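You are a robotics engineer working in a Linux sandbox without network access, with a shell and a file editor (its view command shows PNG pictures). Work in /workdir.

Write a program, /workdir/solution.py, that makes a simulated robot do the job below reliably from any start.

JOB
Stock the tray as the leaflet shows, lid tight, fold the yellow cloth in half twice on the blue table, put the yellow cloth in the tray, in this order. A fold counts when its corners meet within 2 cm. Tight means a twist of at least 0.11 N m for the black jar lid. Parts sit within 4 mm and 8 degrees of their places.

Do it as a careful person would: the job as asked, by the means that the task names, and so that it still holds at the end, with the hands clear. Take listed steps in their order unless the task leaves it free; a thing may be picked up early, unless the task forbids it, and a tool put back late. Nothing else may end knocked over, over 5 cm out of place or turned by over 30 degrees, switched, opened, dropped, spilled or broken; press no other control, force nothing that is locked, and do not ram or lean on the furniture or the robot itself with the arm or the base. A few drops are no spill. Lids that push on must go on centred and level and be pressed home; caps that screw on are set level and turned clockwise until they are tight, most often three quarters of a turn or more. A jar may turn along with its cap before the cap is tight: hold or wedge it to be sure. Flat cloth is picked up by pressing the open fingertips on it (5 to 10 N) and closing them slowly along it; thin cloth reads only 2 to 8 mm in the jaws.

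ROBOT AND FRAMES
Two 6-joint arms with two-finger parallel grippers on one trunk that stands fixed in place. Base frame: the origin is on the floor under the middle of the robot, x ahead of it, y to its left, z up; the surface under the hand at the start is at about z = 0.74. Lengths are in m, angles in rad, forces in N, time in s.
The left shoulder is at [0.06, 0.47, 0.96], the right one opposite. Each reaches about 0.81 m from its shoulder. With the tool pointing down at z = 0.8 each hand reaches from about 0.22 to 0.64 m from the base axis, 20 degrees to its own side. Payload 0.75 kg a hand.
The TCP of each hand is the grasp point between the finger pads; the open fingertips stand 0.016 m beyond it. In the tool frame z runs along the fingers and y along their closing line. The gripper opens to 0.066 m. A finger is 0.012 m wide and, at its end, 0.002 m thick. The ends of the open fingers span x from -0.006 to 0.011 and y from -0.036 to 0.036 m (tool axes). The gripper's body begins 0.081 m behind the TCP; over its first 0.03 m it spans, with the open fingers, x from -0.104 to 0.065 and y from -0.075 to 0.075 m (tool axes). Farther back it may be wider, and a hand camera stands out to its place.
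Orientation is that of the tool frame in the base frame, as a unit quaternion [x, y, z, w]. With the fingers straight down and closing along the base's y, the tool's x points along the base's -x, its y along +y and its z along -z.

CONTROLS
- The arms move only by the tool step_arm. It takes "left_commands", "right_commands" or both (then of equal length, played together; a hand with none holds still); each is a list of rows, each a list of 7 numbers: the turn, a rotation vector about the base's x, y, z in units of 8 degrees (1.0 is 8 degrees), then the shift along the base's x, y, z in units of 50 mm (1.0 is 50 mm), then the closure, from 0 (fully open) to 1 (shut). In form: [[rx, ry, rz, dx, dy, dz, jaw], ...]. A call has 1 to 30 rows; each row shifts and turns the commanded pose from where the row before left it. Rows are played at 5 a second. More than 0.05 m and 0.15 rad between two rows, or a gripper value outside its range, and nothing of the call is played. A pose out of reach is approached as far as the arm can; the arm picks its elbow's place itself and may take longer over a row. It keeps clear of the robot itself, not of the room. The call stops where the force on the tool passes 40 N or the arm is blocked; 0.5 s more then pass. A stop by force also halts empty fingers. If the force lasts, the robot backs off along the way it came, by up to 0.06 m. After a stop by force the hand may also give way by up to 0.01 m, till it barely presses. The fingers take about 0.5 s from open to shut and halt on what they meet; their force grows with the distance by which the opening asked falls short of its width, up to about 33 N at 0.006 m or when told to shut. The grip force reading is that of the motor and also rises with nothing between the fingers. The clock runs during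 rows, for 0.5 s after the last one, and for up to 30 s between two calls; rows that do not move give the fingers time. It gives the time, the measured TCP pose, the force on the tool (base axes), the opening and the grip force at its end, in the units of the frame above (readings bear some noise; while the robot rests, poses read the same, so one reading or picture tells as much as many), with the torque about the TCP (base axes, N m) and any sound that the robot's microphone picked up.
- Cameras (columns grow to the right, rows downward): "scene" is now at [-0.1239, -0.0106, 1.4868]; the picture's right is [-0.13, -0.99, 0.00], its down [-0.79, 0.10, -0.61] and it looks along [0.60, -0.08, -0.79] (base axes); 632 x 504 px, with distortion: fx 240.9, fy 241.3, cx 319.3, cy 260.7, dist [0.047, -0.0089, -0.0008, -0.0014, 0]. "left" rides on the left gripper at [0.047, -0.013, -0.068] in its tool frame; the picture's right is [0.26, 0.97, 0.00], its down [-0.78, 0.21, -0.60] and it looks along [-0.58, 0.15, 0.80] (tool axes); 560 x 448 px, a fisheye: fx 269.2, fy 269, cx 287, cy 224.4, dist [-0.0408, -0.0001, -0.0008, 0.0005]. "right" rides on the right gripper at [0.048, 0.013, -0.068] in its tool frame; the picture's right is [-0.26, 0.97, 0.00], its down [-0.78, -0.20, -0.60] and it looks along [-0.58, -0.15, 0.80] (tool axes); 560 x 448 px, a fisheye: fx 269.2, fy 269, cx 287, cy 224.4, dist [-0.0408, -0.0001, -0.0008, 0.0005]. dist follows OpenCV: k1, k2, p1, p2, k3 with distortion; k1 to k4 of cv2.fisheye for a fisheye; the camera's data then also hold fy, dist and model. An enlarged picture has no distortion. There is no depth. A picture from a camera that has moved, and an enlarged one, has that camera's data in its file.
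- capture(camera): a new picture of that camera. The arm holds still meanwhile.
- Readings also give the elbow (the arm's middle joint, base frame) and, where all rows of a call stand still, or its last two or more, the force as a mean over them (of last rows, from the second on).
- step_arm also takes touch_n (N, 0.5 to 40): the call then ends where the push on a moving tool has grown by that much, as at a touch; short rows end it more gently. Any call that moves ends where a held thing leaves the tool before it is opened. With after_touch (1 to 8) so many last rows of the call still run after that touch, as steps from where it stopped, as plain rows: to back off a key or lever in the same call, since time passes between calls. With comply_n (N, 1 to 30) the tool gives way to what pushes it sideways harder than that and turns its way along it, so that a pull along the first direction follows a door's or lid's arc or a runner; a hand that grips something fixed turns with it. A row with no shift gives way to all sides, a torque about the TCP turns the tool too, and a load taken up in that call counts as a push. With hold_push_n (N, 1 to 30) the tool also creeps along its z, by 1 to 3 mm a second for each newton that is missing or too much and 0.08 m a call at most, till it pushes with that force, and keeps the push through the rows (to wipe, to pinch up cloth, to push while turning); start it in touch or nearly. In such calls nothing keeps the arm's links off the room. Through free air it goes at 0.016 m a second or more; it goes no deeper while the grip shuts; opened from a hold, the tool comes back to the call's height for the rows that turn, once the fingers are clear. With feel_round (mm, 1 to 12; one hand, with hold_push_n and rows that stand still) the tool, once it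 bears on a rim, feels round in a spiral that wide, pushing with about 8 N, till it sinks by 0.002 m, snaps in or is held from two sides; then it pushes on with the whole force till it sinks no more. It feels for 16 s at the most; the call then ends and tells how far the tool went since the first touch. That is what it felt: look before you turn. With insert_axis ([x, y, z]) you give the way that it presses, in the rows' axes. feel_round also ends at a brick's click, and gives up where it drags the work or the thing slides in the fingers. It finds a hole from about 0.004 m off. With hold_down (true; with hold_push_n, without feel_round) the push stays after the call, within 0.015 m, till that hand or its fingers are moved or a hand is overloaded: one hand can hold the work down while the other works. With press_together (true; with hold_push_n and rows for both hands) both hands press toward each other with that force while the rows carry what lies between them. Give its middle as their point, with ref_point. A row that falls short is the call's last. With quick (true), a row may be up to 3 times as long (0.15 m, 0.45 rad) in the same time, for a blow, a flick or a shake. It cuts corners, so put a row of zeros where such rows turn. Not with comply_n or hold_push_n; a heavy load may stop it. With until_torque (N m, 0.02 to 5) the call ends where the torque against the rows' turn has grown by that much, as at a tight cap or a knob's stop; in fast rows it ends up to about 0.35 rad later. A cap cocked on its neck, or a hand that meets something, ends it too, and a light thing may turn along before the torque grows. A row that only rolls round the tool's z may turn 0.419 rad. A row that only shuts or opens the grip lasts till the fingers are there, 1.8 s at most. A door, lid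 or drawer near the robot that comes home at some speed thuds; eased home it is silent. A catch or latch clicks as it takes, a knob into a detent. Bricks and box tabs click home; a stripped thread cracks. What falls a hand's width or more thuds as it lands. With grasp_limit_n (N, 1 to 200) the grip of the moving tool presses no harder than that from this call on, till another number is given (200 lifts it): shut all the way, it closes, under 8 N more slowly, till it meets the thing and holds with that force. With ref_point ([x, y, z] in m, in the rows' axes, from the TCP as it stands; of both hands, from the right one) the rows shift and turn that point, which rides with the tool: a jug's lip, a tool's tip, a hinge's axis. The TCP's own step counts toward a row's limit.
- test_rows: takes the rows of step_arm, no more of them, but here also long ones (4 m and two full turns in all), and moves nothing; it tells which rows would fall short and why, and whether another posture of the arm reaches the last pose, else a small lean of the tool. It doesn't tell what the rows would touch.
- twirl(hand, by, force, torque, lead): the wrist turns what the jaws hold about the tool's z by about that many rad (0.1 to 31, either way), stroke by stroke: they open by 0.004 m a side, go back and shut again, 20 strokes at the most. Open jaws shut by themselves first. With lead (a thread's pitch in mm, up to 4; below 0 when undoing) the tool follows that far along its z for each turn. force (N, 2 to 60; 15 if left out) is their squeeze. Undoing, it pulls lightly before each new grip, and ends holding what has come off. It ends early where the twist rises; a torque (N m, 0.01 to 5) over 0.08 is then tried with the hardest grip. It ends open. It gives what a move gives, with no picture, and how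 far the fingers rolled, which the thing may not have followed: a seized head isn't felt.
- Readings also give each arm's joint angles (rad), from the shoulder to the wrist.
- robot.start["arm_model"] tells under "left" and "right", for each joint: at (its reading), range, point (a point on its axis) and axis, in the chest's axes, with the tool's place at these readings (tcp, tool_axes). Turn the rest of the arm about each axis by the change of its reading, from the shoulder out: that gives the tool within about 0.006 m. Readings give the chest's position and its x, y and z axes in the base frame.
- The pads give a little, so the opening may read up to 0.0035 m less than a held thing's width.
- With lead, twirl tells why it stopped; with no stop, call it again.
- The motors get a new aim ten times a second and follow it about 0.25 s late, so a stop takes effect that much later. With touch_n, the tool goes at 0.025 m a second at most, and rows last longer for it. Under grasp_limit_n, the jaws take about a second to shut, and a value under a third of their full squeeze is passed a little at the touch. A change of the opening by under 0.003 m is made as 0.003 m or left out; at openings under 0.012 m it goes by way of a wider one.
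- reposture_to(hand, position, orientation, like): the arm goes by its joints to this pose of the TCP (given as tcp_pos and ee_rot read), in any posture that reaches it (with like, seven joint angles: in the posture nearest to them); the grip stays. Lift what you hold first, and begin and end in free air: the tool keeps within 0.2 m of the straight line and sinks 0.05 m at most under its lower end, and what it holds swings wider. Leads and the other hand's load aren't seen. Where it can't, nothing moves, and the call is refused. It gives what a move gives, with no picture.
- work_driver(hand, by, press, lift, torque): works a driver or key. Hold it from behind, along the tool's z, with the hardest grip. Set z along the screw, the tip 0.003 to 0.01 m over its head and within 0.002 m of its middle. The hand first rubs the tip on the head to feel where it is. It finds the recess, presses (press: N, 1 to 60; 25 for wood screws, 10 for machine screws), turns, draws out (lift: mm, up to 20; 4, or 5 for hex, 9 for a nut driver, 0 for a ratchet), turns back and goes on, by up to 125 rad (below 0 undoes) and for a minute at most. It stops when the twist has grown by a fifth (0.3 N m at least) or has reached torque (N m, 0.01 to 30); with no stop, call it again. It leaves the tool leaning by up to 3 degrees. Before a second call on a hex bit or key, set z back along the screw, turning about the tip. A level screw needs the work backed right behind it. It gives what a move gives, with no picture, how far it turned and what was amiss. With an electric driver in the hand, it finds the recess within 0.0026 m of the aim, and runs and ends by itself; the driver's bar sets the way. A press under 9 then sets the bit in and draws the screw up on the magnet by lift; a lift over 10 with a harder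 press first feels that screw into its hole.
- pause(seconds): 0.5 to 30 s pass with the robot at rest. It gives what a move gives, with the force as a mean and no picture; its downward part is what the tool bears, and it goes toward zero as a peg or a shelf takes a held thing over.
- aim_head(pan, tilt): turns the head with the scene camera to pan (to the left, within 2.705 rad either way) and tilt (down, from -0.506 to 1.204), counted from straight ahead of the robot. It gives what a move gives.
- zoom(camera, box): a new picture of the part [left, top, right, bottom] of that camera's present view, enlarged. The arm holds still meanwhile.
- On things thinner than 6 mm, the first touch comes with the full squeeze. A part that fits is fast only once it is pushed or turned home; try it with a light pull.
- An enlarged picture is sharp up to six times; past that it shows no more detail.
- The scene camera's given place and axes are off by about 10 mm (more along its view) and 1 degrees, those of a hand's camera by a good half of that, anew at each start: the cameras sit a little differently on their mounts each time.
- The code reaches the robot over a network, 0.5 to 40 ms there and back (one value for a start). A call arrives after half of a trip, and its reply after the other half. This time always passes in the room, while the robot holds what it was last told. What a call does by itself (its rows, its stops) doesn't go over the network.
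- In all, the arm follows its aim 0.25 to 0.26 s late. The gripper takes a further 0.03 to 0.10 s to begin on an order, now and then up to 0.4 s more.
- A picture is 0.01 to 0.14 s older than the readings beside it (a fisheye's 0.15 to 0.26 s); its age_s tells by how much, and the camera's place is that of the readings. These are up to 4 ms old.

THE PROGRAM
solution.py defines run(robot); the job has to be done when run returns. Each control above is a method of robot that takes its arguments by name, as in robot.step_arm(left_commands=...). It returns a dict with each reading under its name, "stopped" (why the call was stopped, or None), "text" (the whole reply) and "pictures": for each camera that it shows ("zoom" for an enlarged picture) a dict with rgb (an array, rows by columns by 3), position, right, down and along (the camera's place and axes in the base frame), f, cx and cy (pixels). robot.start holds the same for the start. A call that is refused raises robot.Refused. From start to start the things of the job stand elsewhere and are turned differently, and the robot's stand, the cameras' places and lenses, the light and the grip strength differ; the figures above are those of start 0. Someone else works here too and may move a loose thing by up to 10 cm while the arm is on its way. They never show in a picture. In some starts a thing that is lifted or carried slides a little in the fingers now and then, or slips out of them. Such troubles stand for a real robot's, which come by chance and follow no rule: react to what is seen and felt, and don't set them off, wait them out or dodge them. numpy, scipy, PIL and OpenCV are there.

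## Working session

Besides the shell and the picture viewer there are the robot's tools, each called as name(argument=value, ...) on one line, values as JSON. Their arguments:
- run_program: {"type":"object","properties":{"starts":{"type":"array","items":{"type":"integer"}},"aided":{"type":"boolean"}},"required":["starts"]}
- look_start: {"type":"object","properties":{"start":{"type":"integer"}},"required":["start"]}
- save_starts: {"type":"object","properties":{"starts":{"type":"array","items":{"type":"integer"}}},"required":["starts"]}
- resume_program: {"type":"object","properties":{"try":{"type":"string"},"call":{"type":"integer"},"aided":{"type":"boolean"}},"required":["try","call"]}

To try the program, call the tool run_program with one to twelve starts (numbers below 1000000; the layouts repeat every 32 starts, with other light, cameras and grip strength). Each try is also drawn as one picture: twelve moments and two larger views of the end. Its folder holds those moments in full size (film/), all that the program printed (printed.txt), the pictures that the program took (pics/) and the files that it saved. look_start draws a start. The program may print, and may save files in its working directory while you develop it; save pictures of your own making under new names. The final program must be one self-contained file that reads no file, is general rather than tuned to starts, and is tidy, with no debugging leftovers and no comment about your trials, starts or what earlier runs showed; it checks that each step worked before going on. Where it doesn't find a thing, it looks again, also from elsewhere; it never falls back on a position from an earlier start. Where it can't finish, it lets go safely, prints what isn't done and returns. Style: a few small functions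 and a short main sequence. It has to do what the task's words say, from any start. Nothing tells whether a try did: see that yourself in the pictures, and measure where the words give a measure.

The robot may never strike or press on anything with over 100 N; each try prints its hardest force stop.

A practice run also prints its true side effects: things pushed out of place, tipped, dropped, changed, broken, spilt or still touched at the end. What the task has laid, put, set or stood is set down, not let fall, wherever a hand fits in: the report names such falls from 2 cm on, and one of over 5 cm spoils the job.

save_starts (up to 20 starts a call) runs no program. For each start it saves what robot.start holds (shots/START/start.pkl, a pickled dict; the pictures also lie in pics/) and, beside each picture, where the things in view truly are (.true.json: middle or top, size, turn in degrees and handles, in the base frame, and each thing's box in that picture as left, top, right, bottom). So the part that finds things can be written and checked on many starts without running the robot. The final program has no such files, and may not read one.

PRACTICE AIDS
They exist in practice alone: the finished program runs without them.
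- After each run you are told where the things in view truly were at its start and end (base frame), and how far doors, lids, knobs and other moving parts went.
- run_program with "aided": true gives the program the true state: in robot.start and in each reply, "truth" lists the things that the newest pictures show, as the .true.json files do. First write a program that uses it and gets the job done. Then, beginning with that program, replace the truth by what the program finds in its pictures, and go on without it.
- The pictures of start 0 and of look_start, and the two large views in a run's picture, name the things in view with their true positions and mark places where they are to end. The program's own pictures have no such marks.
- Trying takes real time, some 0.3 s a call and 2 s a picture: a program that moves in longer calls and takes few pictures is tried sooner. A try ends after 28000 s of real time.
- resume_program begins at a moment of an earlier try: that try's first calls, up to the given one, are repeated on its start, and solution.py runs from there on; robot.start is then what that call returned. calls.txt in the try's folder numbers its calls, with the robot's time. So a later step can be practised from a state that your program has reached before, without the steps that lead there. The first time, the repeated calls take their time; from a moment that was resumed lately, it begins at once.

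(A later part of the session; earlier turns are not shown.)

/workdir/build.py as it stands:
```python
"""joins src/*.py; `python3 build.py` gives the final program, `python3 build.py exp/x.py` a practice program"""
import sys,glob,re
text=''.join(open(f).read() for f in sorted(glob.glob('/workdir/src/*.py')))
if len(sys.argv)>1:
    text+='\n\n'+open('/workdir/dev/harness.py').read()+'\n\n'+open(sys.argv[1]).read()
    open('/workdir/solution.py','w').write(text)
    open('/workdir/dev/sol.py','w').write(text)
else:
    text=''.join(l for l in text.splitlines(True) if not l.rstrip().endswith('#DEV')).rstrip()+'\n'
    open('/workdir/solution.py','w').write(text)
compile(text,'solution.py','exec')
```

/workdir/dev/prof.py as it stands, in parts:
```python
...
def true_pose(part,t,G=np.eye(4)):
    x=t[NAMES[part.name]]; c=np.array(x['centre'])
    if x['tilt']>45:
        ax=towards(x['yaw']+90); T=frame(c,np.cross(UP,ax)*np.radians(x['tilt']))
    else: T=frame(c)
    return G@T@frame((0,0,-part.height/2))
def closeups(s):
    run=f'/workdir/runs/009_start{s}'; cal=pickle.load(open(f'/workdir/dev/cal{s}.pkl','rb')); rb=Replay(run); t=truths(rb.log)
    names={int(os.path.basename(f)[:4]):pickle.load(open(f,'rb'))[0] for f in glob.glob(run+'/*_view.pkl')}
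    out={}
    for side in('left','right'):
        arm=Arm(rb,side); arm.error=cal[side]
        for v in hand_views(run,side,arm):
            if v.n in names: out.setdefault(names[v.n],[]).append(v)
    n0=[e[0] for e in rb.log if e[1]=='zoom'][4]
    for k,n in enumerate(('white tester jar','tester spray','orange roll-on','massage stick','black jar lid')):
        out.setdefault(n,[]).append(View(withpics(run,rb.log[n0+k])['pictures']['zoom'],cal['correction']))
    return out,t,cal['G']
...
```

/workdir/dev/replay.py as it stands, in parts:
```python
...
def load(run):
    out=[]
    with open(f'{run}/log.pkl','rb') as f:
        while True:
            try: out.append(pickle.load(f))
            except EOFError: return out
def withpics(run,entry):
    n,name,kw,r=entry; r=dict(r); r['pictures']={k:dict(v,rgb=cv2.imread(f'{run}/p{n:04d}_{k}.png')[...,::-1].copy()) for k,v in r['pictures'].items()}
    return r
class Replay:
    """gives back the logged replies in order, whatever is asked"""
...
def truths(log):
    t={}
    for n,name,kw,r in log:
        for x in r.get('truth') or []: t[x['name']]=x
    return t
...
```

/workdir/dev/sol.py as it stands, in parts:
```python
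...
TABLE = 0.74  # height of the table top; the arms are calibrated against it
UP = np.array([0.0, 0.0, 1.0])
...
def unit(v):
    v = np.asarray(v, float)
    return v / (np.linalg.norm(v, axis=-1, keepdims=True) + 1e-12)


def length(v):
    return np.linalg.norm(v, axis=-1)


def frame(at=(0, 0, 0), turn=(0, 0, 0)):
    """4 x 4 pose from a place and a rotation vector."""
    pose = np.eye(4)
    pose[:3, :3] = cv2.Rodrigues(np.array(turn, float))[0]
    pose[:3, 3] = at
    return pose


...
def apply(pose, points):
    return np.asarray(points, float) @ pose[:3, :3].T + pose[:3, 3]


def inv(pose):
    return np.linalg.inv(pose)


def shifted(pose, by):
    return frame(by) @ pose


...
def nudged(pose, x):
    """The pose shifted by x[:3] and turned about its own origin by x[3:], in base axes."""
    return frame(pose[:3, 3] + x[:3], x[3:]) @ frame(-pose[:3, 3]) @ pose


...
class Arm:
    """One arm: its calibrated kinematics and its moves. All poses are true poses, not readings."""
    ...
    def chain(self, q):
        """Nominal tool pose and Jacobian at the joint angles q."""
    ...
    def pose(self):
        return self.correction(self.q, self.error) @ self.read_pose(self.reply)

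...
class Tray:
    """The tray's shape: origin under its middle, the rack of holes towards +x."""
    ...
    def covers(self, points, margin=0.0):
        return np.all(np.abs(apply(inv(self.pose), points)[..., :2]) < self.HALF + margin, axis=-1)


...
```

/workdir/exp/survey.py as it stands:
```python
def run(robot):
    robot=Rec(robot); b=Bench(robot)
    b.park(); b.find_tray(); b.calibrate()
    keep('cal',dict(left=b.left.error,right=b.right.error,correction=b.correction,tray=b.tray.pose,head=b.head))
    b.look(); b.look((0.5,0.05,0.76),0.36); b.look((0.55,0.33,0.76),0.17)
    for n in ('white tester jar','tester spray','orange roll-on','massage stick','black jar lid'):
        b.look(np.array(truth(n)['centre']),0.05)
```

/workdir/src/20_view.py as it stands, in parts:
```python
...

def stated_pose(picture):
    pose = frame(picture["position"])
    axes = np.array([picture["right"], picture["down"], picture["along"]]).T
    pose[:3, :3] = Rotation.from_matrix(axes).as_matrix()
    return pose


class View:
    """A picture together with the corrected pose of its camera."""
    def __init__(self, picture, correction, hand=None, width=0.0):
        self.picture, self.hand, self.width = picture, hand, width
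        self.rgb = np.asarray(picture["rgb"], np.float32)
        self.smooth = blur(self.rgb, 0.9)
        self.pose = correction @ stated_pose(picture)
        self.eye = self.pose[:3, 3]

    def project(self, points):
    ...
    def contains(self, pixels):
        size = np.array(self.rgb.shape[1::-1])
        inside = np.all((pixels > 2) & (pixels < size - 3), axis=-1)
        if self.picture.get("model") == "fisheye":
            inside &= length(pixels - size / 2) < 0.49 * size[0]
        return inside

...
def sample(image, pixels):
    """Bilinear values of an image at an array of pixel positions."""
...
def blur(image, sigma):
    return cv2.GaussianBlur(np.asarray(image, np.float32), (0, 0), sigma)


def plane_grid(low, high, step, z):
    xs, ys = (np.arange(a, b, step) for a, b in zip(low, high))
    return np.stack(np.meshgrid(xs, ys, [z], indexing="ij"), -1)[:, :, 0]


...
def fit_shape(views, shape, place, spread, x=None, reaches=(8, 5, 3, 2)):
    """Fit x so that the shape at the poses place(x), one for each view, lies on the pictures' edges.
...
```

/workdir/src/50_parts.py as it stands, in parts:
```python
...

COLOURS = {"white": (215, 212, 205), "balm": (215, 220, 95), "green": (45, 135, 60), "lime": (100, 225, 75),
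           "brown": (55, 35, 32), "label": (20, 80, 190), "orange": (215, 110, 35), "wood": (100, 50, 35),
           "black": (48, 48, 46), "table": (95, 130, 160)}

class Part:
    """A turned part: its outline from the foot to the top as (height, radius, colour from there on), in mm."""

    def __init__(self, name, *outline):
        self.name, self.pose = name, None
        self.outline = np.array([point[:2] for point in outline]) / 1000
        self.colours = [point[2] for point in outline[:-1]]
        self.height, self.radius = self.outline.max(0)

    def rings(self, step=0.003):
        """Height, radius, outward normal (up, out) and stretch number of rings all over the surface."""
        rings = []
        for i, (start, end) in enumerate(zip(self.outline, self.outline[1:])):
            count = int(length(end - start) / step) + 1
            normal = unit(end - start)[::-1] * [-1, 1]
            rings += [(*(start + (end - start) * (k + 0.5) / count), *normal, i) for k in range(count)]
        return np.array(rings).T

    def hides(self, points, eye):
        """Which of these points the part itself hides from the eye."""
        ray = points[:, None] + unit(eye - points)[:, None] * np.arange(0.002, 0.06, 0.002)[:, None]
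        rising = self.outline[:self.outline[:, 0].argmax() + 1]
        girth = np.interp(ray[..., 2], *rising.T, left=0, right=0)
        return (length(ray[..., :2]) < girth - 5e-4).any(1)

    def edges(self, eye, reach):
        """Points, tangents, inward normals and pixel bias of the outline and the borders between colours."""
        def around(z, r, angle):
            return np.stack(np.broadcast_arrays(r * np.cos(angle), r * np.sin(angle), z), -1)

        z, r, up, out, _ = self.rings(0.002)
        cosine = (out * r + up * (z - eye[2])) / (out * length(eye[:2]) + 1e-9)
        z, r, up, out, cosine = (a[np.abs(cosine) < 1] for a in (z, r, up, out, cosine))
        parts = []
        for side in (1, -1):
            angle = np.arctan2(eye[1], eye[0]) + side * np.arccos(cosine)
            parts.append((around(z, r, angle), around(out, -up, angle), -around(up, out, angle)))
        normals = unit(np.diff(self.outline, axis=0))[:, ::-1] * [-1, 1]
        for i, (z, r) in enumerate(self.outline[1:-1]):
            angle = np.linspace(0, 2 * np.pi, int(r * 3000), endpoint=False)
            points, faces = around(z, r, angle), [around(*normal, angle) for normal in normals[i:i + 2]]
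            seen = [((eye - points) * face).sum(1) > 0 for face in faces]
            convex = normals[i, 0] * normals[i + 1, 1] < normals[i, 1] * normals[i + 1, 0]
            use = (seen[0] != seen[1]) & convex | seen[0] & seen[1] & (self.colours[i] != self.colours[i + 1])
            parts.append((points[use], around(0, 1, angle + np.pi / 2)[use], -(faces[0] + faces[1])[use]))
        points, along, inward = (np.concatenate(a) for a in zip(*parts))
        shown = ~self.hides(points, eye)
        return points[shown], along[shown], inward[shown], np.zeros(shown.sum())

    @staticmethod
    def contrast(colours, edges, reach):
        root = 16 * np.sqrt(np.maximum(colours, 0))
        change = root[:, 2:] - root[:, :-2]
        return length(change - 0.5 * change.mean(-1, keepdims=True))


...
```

View /tmp/m.png

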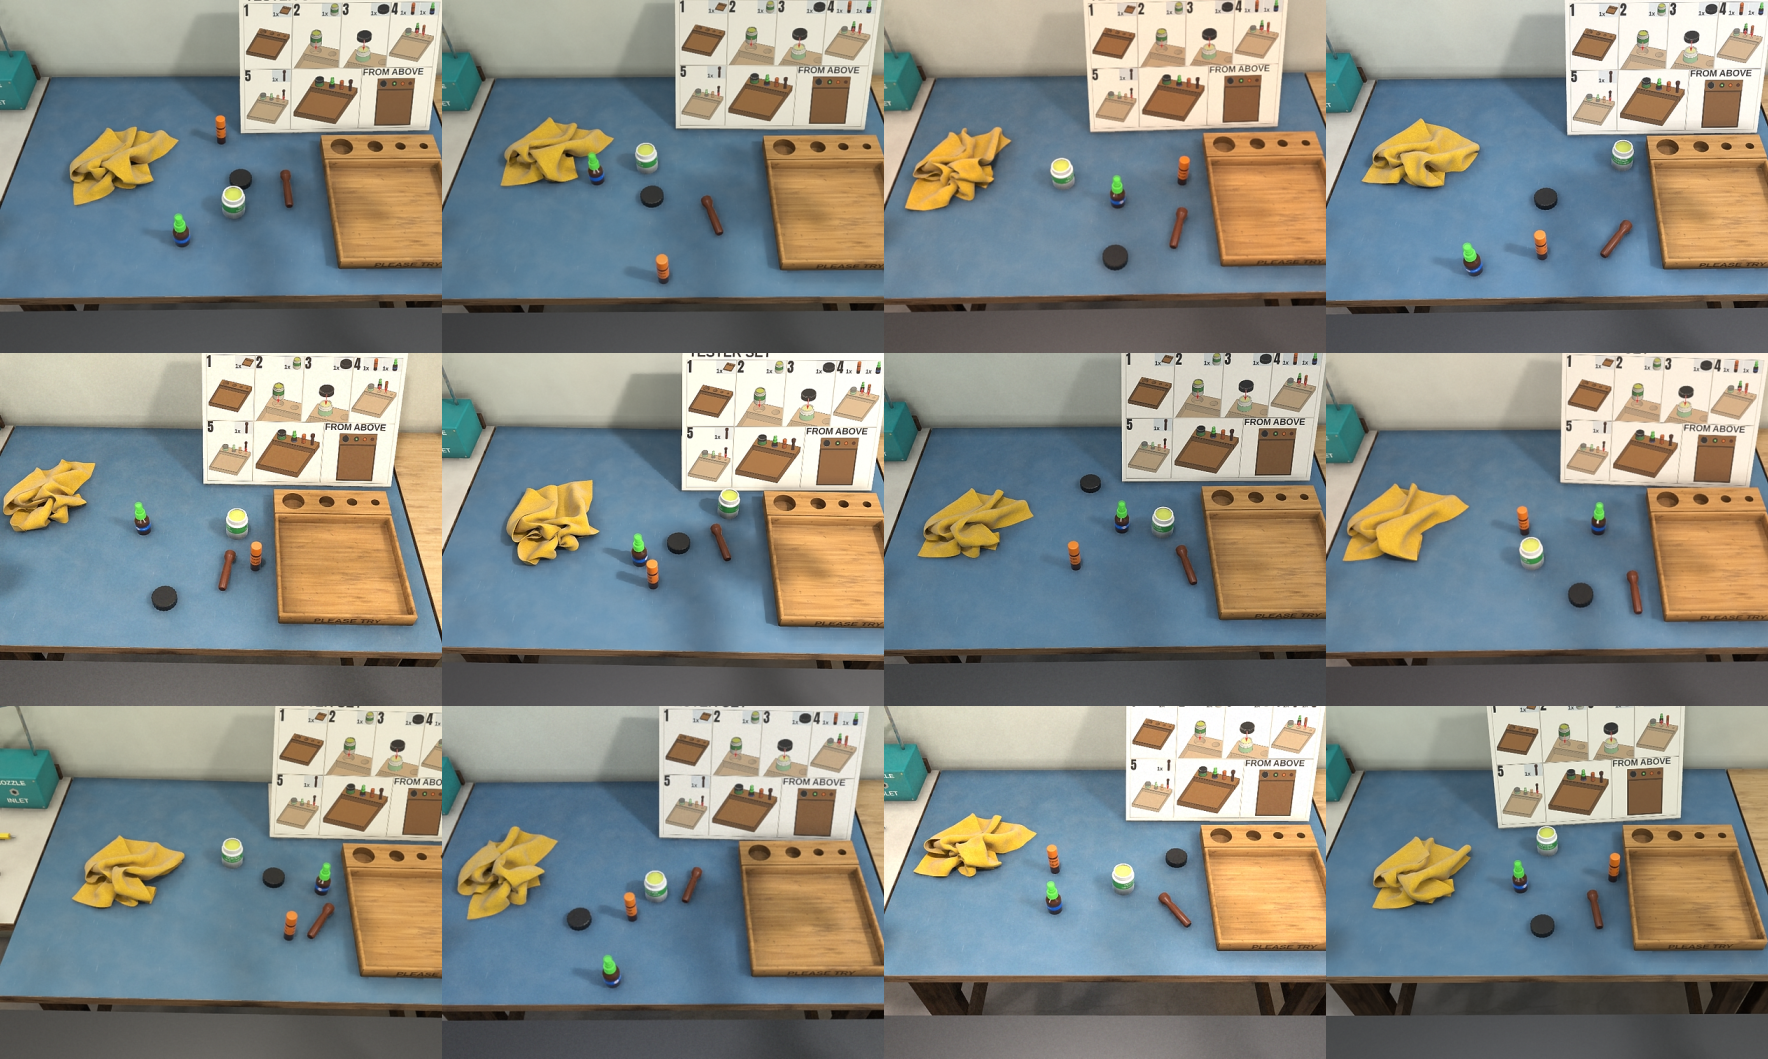

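```bash
cd /workdir && python3 - <<'E'
p='src/50_parts.py'; s=open(p).read()
i=s.index('COLOURS =')
s=s[:i]+'''class Part:
    """A turned part: its outline from the foot to the top as (height, radius, colour from there on), in mm."""

    def __init__(self, name, grip, *outline):
        self.name, self.grip, self.pose = name, grip / 1000, None
        self.outline = np.array([point[:2] for point in outline]) / 1000
        self.colours = np.array([point[2] for point in outline[:-1]])
        self.normals = unit(np.diff(self.outline, axis=0))[:, ::-1] * [-1, 1]
        self.height, self.radius = self.outline.max(0)

    def girth(self, z):
        return np.interp(z, *self.outline[:self.outline[:, 0].argmax() + 1].T, left=0, right=0)

    def rings(self, step):
        """Height, radius, outward normal (up, out) and stretch number of rings all over the surface."""
        rings = []
        for i, (start, end) in enumerate(zip(self.outline, self.outline[1:])):
            count = int(length(end - start) / step) + 1
            rings += [(*(start + (end - start) * (k + 0.5) / count), *self.normals[i], i) for k in range(count)]
        return np.array(rings).T

    def hides(self, points, eye):
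        """Which of these points the part itself hides from the eye."""
        ray = points[:, None] + unit(eye - points)[:, None] * np.arange(0.002, 0.06, 0.002)[:, None]
        return (length(ray[..., :2]) < self.girth(ray[..., 2]) - 5e-4).any(1)

    def edges(self, eye, reach):
        """Points, tangents, inward normals and pixel bias of the outline and the borders between colours."""
        z, r, up, out, _ = self.rings(0.002)
        cosine = (out * r + up * (z - eye[2])) / (out * length(eye[:2]) + 1e-9)
        z, r, up, out, cosine = (a[np.abs(cosine) < 1] for a in (z, r, up, out, cosine))
        parts = []
        for side in (1, -1):
            angle = np.arctan2(eye[1], eye[0]) + side * np.arccos(cosine)
            parts.append((around(z, r, angle), around(out, -up, angle), -around(up, out, angle)))
        for i, (z, r) in enumerate(self.outline[1:-1]):
            angle = np.linspace(0, 2 * np.pi, int(r * 3000), endpoint=False)
            points, faces = around(z, r, angle), [around(*normal, angle) for normal in self.normals[i:i + 2]]
            seen = [((eye - points) * face).sum(1) > 0 for face in faces]
            convex = np.linalg.det(self.normals[i:i + 2]) < 0
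            use = (seen[0] != seen[1]) & convex | seen[0] & seen[1] & (self.colours[i] != self.colours[i + 1])
            parts.append((points[use], around(0, 1, angle + np.pi / 2)[use], -(faces[0] + faces[1])[use]))
        points, along, inward = (np.concatenate(a) for a in zip(*parts))
        shown = ~self.hides(points, eye)
        return points[shown], along[shown], inward[shown], np.zeros(shown.sum())

    @staticmethod
    def contrast(colours, edges, reach):
        root = 16 * np.sqrt(np.maximum(colours, 0))
        change = root[:, 2:] - root[:, :-2]
        return length(change - 0.5 * change.mean(-1, keepdims=True))

    def probes(self, eye):
        """For each colour, points that show it to the eye; for None, points just beside the part."""
        z, r, up, out, stretch = self.rings(0.005)[..., None]
        angle = np.arctan2(eye[1], eye[0]) + np.linspace(0, 2 * np.pi, 12, endpoint=False)
        points, normals = (a.reshape(-1, 3) for a in (around(z, r, angle), around(up, out, angle)))
        colours = self.colours[stretch.astype(int)].repeat(len(angle))
        facing = (unit(eye - points) * normals).sum(1)
        shown = (facing > 0.2) & ~self.hides(points, eye)
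        probes = {colour: points[shown & (colours == colour)] for colour in set(colours[shown])}
        return {**probes, None: (points + 0.005 * normals)[np.abs(facing) < 0.25]}

    def stance(self, heading=None):
        """Its pose on a level surface through the origin: upright, or lying with its top towards `heading`."""
        if heading is None:
            return np.eye(4)
        foot, top = self.outline[2:4, 1].max(), self.radius
        slope = np.arctan((top - foot) / self.height)
        return (frame(UP * (foot + top) / 2, np.radians(heading) * UP) @ frame(turn=(0, np.pi / 2 - slope, 0))
                @ frame(-UP * self.height / 2))

    def match(self, view, stance, places):
        """How well the picture shows the part in this stance at each of the places, from 0 to 1."""
        scores = {}
        for colour, points in self.probes(apply(inv(stance), view.eye - places.mean(0))).items():
            points = apply(stance, points[::len(points) // 16 + 1])
            pixels = view.project(places[:, None] + points)
            if colour is not None:
                scores[colour] = (sample(view.likeness(colour), pixels) * view.contains(pixels)).mean(1)
            else:
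                beside = 1 - np.max([sample(view.likeness(c), pixels) for c in set(self.colours)], 0).mean(1)
        return np.mean(np.sqrt(list(scores.values())), 0) ** 2 * beside

    def search(self, view, places):
        """The pose at which the picture best shows the part, and how well it does."""
        best = (0, None)
        coloured = np.max([blur(view.likeness(colour), 2) for colour in set(self.colours)], 0)
        for heading in [None, *range(0, 360, 12)]:
            stance = self.stance(heading)
            near = places[sample(coloured, view.project(places + apply(stance, UP * self.height / 2))) > 0.2]
            if len(near) and (heading is None or self.height > self.radius and (self.name == "stick" or best[0] < 0.4)):
                scores = self.match(view, stance, near)
                best = max(best, (scores.max(), shifted(stance, near[scores.argmax()])), key=lambda b: b[0])
        return best

    def refine(self, views, pose, spread, pixels=10):
        """The pose fitted to the pictures' edges, and the share of them that match."""
        middle = pose @ frame(UP * self.grip)

        def place(x):
            return [nudged(middle, x) @ frame(-UP * self.grip)] * len(views)

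        x, shares = fit_shape(views, self, place, spread, reaches=(2 * pixels, pixels, pixels / 2, 3, 3))
        return place(x)[0], shares.max()


def around(z, r, angle):
    return np.stack(np.broadcast_arrays(r * np.cos(angle), r * np.sin(angle), z), -1)


def make_parts():
    """The parts in the leaflet's order, each with the height at which it is gripped."""
    return [
        Part("jar", 33, (0, 0, "white"), (0, 22.2, "white"), (19.4, 22.3, "green"), (36.2, 22.3, "white"),
             (39, 22.2, "white"), (41.5, 19.1, "white"), (51, 19.1, "white"), (51, 16.5, "white"), (49.3, 16.5, "balm"),
             (49.3, 0)),
        Part("lid", 8, (0, 0, "black"), (0, 22.9, "black"), (14, 22.9, "black"), (14, 0)),
        Part("spray", 50, (0, 0, "brown"), (0, 13, "brown"), (1.4, 14.7, "brown"), (16.3, 14.9, "label"),
             (25.4, 14.9, "brown"), (35, 14.7, "brown"), (41, 11.5, "brown"), (44, 7, "brown"), (44.5, 10.2, "lime"),
             (56.5, 10.1, "lime"), (57, 8.3, "lime"), (76.8, 7.6, "lime"), (78, 6.5, "lime"), (78, 0)),
        Part("roll-on", 42, (0, 0, "brown"), (0, 9.4, "brown"), (1, 9.9, "brown"), (21.9, 10.1, "orange"),
             (46.1, 10.1, "brown"), (50.2, 10, "orange"), (68.5, 10, "orange"), (69.8, 9.1, "orange"), (69.8, 0)),
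        Part("stick", 54, (0, 0, "wood"), (0, 6.2, "wood"), (3.3, 7.8, "wood"), (60, 7.9, "wood"), (66, 7.1, "wood"),
             (73, 10.7, "wood"), (82, 10.8, "wood"), (86.5, 7.5, "wood"), (88, 0))]


'''
open(p,'w').write(s)
p='src/20_view.py'; s=open(p).read()
s=s.replace('''def stated_pose''','''COLOURS = {"table": (90, 130, 165), "white": (200, 200, 195), "balm": (215, 220, 95), "green": (45, 135, 60),
           "lime": (100, 225, 75), "brown": (55, 38, 38), "label": (20, 80, 190), "orange": (215, 110, 35),
           "wood": (105, 52, 36), "black": (48, 50, 52), "cloth": (215, 170, 50)}


def stated_pose''',1)
s=s.replace('''        self.eye = self.pose[:3, 3]
''','''        self.eye, self.maps = self.pose[:3, 3], {}

    def likeness(self, name):
        """How much each pixel looks like a colour, from 0 to 1, in the light that the blue table shows."""
        if name not in self.maps:
            blue = self.rgb[self.rgb[..., 2] > 1.3 * self.rgb[..., 0] + 10]
            light = np.median(blue, 0) / COLOURS["table"] if len(blue) > 2000 else 1
            have, want = self.smooth / light + 15, np.add(COLOURS[name], 15)
            tint = length(have / have.sum(-1, keepdims=True) - want / want.sum())
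            shade = np.log(have.sum(-1) / want.sum())
            self.maps[name] = np.float32(np.exp(-(tint / 0.08) ** 2 - (shade / 0.8) ** 2))
        return self.maps[name]
''')
open(p,'w').write(s)
E
python3 build.py exp/survey.py; cat > dev/find.py <<'E'
from prof import *
import time
cols={}
for run in sorted(glob.glob('/workdir/runs/010_*')):
    log=load(run); ns=[e[0] for e in log if e[1]=='zoom'][1:]; cal=pickle.load(open(glob.glob(run+'/*cal.pkl')[0],'rb')); t=truths(log)
    G=cal['tray']@inv(frame((*t['wooden tray']['centre'][:2],TABLE))); tray=Tray(cal['tray'])
    V=[View(withpics(run,log[n])['pictures']['zoom'],cal['correction']) for n in ns]; v=V[0]
    places=plane_grid((0.24,-0.3),(0.75,0.5),0.004,TABLE).reshape(-1,3); places=places[~tray.covers(places)]
    out=[]; t0=time.time()
    for p in make_parts():
        T=true_pose(p,t,G); sc,P=p.search(v,places)
        z=V[2+['jar','spray','roll-on','stick','lid'].index(p.name)]
        Q,sh=p.refine([z],P,[0.01,0.01,1e-5,1e-5,1e-5,0.2 if P[2,2]<0.5 else 1e-5])
        out.append(f'{p.name} {sc:.2f} {length(P[:3,3]-T[:3,3])*1000:.0f} {length(Q[:3,3]-T[:3,3])*1000:.1f} {sh:.2f}')
        blue = v.rgb[v.rgb[..., 2] > 1.3 * v.rgb[..., 0] + 10]; light = np.median(blue, 0) / COLOURS["table"]
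        for c,pts in p.probes(apply(inv(T),v.eye)).items():
            if c: cols.setdefault((p.name,c),[]).append(np.median(sample(v.smooth,v.project(apply(T,pts))),0)/light)
    print(run[-2:],' | '.join(out),f'{time.time()-t0:.1f}s',np.round(light,2))
for k,c in cols.items(): print(k,np.round(np.mean(c,0)),np.round(np.std(c,0)))
E
cd dev; python3 find.py
```

```text
32 jar 0.32 5 2.0 0.86 | lid 0.78 8 1.5 0.80 | spray 0.34 2 1.6 0.79 | roll-on 0.45 2 1.7 0.81 | stick 0.28 19 7.4 0.52 1.0s [0.99 0.93 0.88]
34 jar 0.35 4 3.3 0.88 | lid 0.81 5 2.2 0.92 | spray 0.43 1 1.9 0.82 | roll-on 0.23 4 1.3 0.84 | stick 0.28 93 88.8 0.36 0.9s [0.94 0.89 0.84]
35 jar 0.28 4 2.7 0.88 | lid 0.80 8 1.5 0.85 | spray 0.32 1 1.6 0.75 | roll-on 0.37 3 0.7 0.81 | stick 0.31 167 167.3 0.48 1.2s [1.16 1.   0.9 ]
36 jar 0.22 5 1.7 0.90 | lid 0.79 6 1.2 0.81 | spray 0.25 2 2.1 0.70 | roll-on 0.23 4 1.4 0.81 | stick 0.27 110 109.8 0.00 1.1s [1.1  1.03 0.99]
37 jar 0.35 4 1.7 0.84 | lid 0.80 6 1.5 0.89 | spray 0.30 1 2.1 0.87 | roll-on 0.21 5 1.2 0.88 | stick 0.28 34 24.7 0.33 1.1s [1.27 1.14 1.02]
38 jar 0.33 5 2.4 0.87 | lid 0.78 9 1.8 0.82 | spray 0.31 3 1.8 0.78 | roll-on 0.26 3 1.4 0.82 | stick 0.23 156 158.1 0.29 1.1s [1.13 1.04 0.96]
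39 jar 0.30 5 2.0 0.89 | lid 0.77 6 2.1 0.92 | spray 0.31 2 1.3 0.78 | roll-on 0.30 3 1.6 0.82 | stick 0.28 94 90.5 0.33 1.1s [0.93 0.88 0.84]
41 jar 0.31 2 1.7 0.90 | lid 0.83 5 1.3 0.86 | spray 0.38 2 1.0 0.81 | roll-on 0.31 3 1.4 0.84 | stick 0.31 28 27.4 0.09 1.2s [1.1  0.98 0.9 ]
50 jar 0.22 432 432.1 0.00 | lid 0.80 6 1.2 0.85 | spray 0.24 3 1.6 0.79 | roll-on 0.24 5 1.9 0.85 | stick 0.32 94 94.7 0.26 1.2s [1.09 1.   0.88]
51 jar 0.27 4 1.5 0.88 | lid 0.78 5 1.4 0.83 | spray 0.22 3 2.5 0.70 | roll-on 0.28 3 1.5 0.83 | stick 0.27 107 104.7 0.20 1.0s [0.98 0.93 0.89]
54 jar 0.25 3 1.9 0.83 | lid 0.78 5 1.5 0.85 | spray 0.29 5 3.1 0.81 | roll-on 0.20 9 2.5 0.86 | stick 0.33 368 367.9 0.00 1.4s [1.37 1.22 1.1 ]
55 jar 0.23 7 2.9 0.92 | lid 0.78 4 1.3 0.81 | spray 0.31 1 1.9 0.78 | roll-on 0.39 2 0.5 0.87 | stick 0.29 21 18.5 0.14 1.4s [0.97 0.92 0.87]
('jar', np.str_('white')) [173. 191. 177.] [13. 13. 12.]
('jar', np.str_('green')) [ 79. 131. 104.] [10. 12. 12.]
('lid', np.str_('black')) [52. 55. 58.] [2. 2. 3.]
('spray', np.str_('brown')) [63. 62. 69.] [3. 5. 6.]
('spray', np.str_('lime')) [ 97. 214. 108.] [ 5. 10.  6.]
('spray', np.str_('label')) [ 47.  86. 160.] [14. 11. 10.]
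('roll-on', np.str_('brown')) [56. 55. 58.] [9. 6. 8.]
('roll-on', np.str_('orange')) [181. 114.  70.] [15. 10. 11.]
('stick', np.str_('wood')) [87. 63. 54.] [5. 4. 4.]
```

```bash
cd /workdir && python3 - <<'E'
p='src/50_parts.py'; s=open(p).read()
s=s.replace("return (length(ray[..., :2]) < self.girth(ray[..., 2]) - 5e-4).any(1)","return ((length(ray[..., :2]) < self.girth(ray[..., 2]) - 5e-4) & (ray[..., 2] < self.outline[-1, 0])).any(1)")
open(p,'w').write(s)
E
python3 build.py exp/survey.py; cd dev; sed -i 's/blue = v.rgb.*/blue = z.rgb[z.rgb[..., 2] > 1.3 * z.rgb[..., 0] + 10]; light = np.median(blue, 0) \/ COLOURS["table"]/; s/np.median(sample(v.smooth,v.project(apply(T,pts))),0)/np.median(sample(z.smooth,z.project(apply(T,pts))),0)/' find.py; python3 find.py | tail -11
```

```text
55 jar 0.33 7 2.9 0.87 | lid 0.78 4 1.3 0.81 | spray 0.31 1 1.9 0.78 | roll-on 0.39 2 0.5 0.87 | stick 0.29 21 18.5 0.14 1.2s [0.97 0.92 0.87]
('jar', np.str_('white')) [177. 192. 189.] [ 8.  9. 11.]
('jar', np.str_('green')) [ 67. 135.  93.] [ 8. 11. 10.]
('jar', np.str_('balm')) [225. 248. 128.] [20. 22.  9.]
('lid', np.str_('black')) [51. 55. 58.] [1. 2. 1.]
('spray', np.str_('label')) [ 36.  87. 174.] [ 9.  6. 11.]
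('spray', np.str_('lime')) [ 95. 215. 102.] [ 4. 12.  5.]
('spray', np.str_('brown')) [61. 56. 54.] [3. 3. 4.]
('roll-on', np.str_('orange')) [191. 114.  67.] [15. 10. 11.]
('roll-on', np.str_('brown')) [48. 48. 54.] [5. 7. 8.]
('stick', np.str_('wood')) [92. 61. 48.] [4. 3. 3.]
```

```bash
cd /workdir && python3 - <<'E'
p='src/20_view.py'; s=open(p).read()
i=s.index('COLOURS'); j=s.index('def stated_pose')
s=s[:i]+'''COLOURS = {"table": (90, 130, 165), "white": (190, 203, 198), "balm": (220, 240, 125), "green": (67, 135, 93),
           "lime": (95, 215, 102), "brown": (56, 53, 55), "label": (38, 87, 170), "orange": (190, 114, 67),
           "wood": (92, 61, 48), "black": (51, 55, 58), "cloth": (205, 180, 75)}


'''+s[j:]
open(p,'w').write(s)
E
python3 build.py exp/survey.py; cd dev;  python3 find.py | head -12
```

```text
32 jar 0.55 5 2.0 0.87 | lid 0.74 8 1.5 0.80 | spray 0.52 2 1.6 0.79 | roll-on 0.41 3 1.7 0.79 | stick 0.74 14 1.1 0.90 0.6s [0.93 0.88 0.82]
34 jar 0.53 4 3.3 0.88 | lid 0.80 9 2.2 0.90 | spray 0.55 1 1.9 0.82 | roll-on 0.50 1 1.3 0.86 | stick 0.72 13 1.0 0.84 0.6s [0.92 0.88 0.82]
35 jar 0.53 4 2.7 0.83 | lid 0.78 8 1.5 0.85 | spray 0.44 1 1.6 0.75 | roll-on 0.41 3 0.7 0.81 | stick 0.69 29 27.0 0.17 0.6s [1.13 0.97 0.88]
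36 jar 0.53 5 1.8 0.85 | lid 0.78 9 1.2 0.81 | spray 0.46 2 2.1 0.70 | roll-on 0.51 0 1.4 0.80 | stick 0.75 90 86.4 0.34 0.6s [1.02 0.96 0.93]
37 jar 0.52 4 1.8 0.82 | lid 0.78 6 1.5 0.89 | spray 0.55 1 2.1 0.87 | roll-on 0.41 2 1.2 0.85 | stick 0.72 10 0.8 0.83 0.6s [1.3  1.17 1.05]
38 jar 0.48 2 2.4 0.82 | lid 0.74 9 1.8 0.82 | spray 0.50 3 1.8 0.78 | roll-on 0.45 3 1.4 0.82 | stick 0.77 90 88.8 0.34 0.6s [0.97 0.87 0.81]
39 jar 0.54 5 2.0 0.83 | lid 0.75 3 2.1 0.93 | spray 0.47 2 1.3 0.78 | roll-on 0.48 4 1.6 0.80 | stick 0.76 94 90.5 0.33 0.6s [0.88 0.83 0.8 ]
41 jar 0.55 2 1.7 0.90 | lid 0.82 9 1.3 0.88 | spray 0.55 2 1.0 0.81 | roll-on 0.44 4 1.4 0.82 | stick 0.72 13 4.9 0.52 0.6s [1.07 0.95 0.87]
50 jar 0.53 5 3.1 0.81 | lid 0.78 10 1.2 0.86 | spray 0.42 3 1.6 0.79 | roll-on 0.53 2 1.9 0.86 | stick 0.72 90 87.3 0.40 0.6s [1.07 0.98 0.87]
51 jar 0.55 4 1.6 0.89 | lid 0.78 5 1.4 0.83 | spray 0.39 3 2.5 0.70 | roll-on 0.48 3 1.5 0.83 | stick 0.67 7 0.6 0.85 0.7s [0.93 0.9  0.87]
54 jar 0.47 3 1.9 0.79 | lid 0.75 5 1.5 0.85 | spray 0.47 5 3.1 0.81 | roll-on 0.47 3 2.5 0.87 | stick 0.66 360 360.3 0.00 0.6s [1.38 1.22 1.1 ]
55 jar 0.55 5 2.9 0.87 | lid 0.79 8 1.3 0.77 | spray 0.51 1 1.9 0.78 | roll-on 0.37 3 0.5 0.87 | stick 0.70 6 1.5 0.88 1.0s [0.97 0.92 0.87]
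```

```bash
cd /workdir && python3 - <<'E'
import sys; sys.path.insert(0,'/workdir/dev')
from replay import *
rb=Replay('runs/009_start1')
for side in('left','right'):
    a=Arm(rb,side); T,J=a.chain(np.array([0.3,0.2,1.0,0,0,0])); print(np.round(T[:3,:3].T@J[3:,3:],3))
    print(a.axes)
E
```

```text
[[-0.001 -0.001 -0.001]
 [-0.     1.     0.   ]
 [-1.    -0.    -1.   ]]
[[ 0.      0.     -1.    ]
 [ 0.6342  0.7732  0.    ]
 [ 0.6342  0.7732  0.    ]
 [-0.7716  0.6329  0.0637]
 [ 0.6343  0.7731  0.0012]
 [ 0.0108 -0.0103  0.9999]]
[[ 0.001  0.001  0.001]
 [-0.     1.    -0.   ]
 [ 1.     0.     1.   ]]
[[ 0.      0.      1.    ]
 [-0.8731  0.4876  0.    ]
 [-0.8731  0.4876  0.    ]
 [ 0.4843  0.8672  0.1157]
 [-0.8733  0.4872  0.0035]
 [-0.0108 -0.0121 -0.9999]]
```

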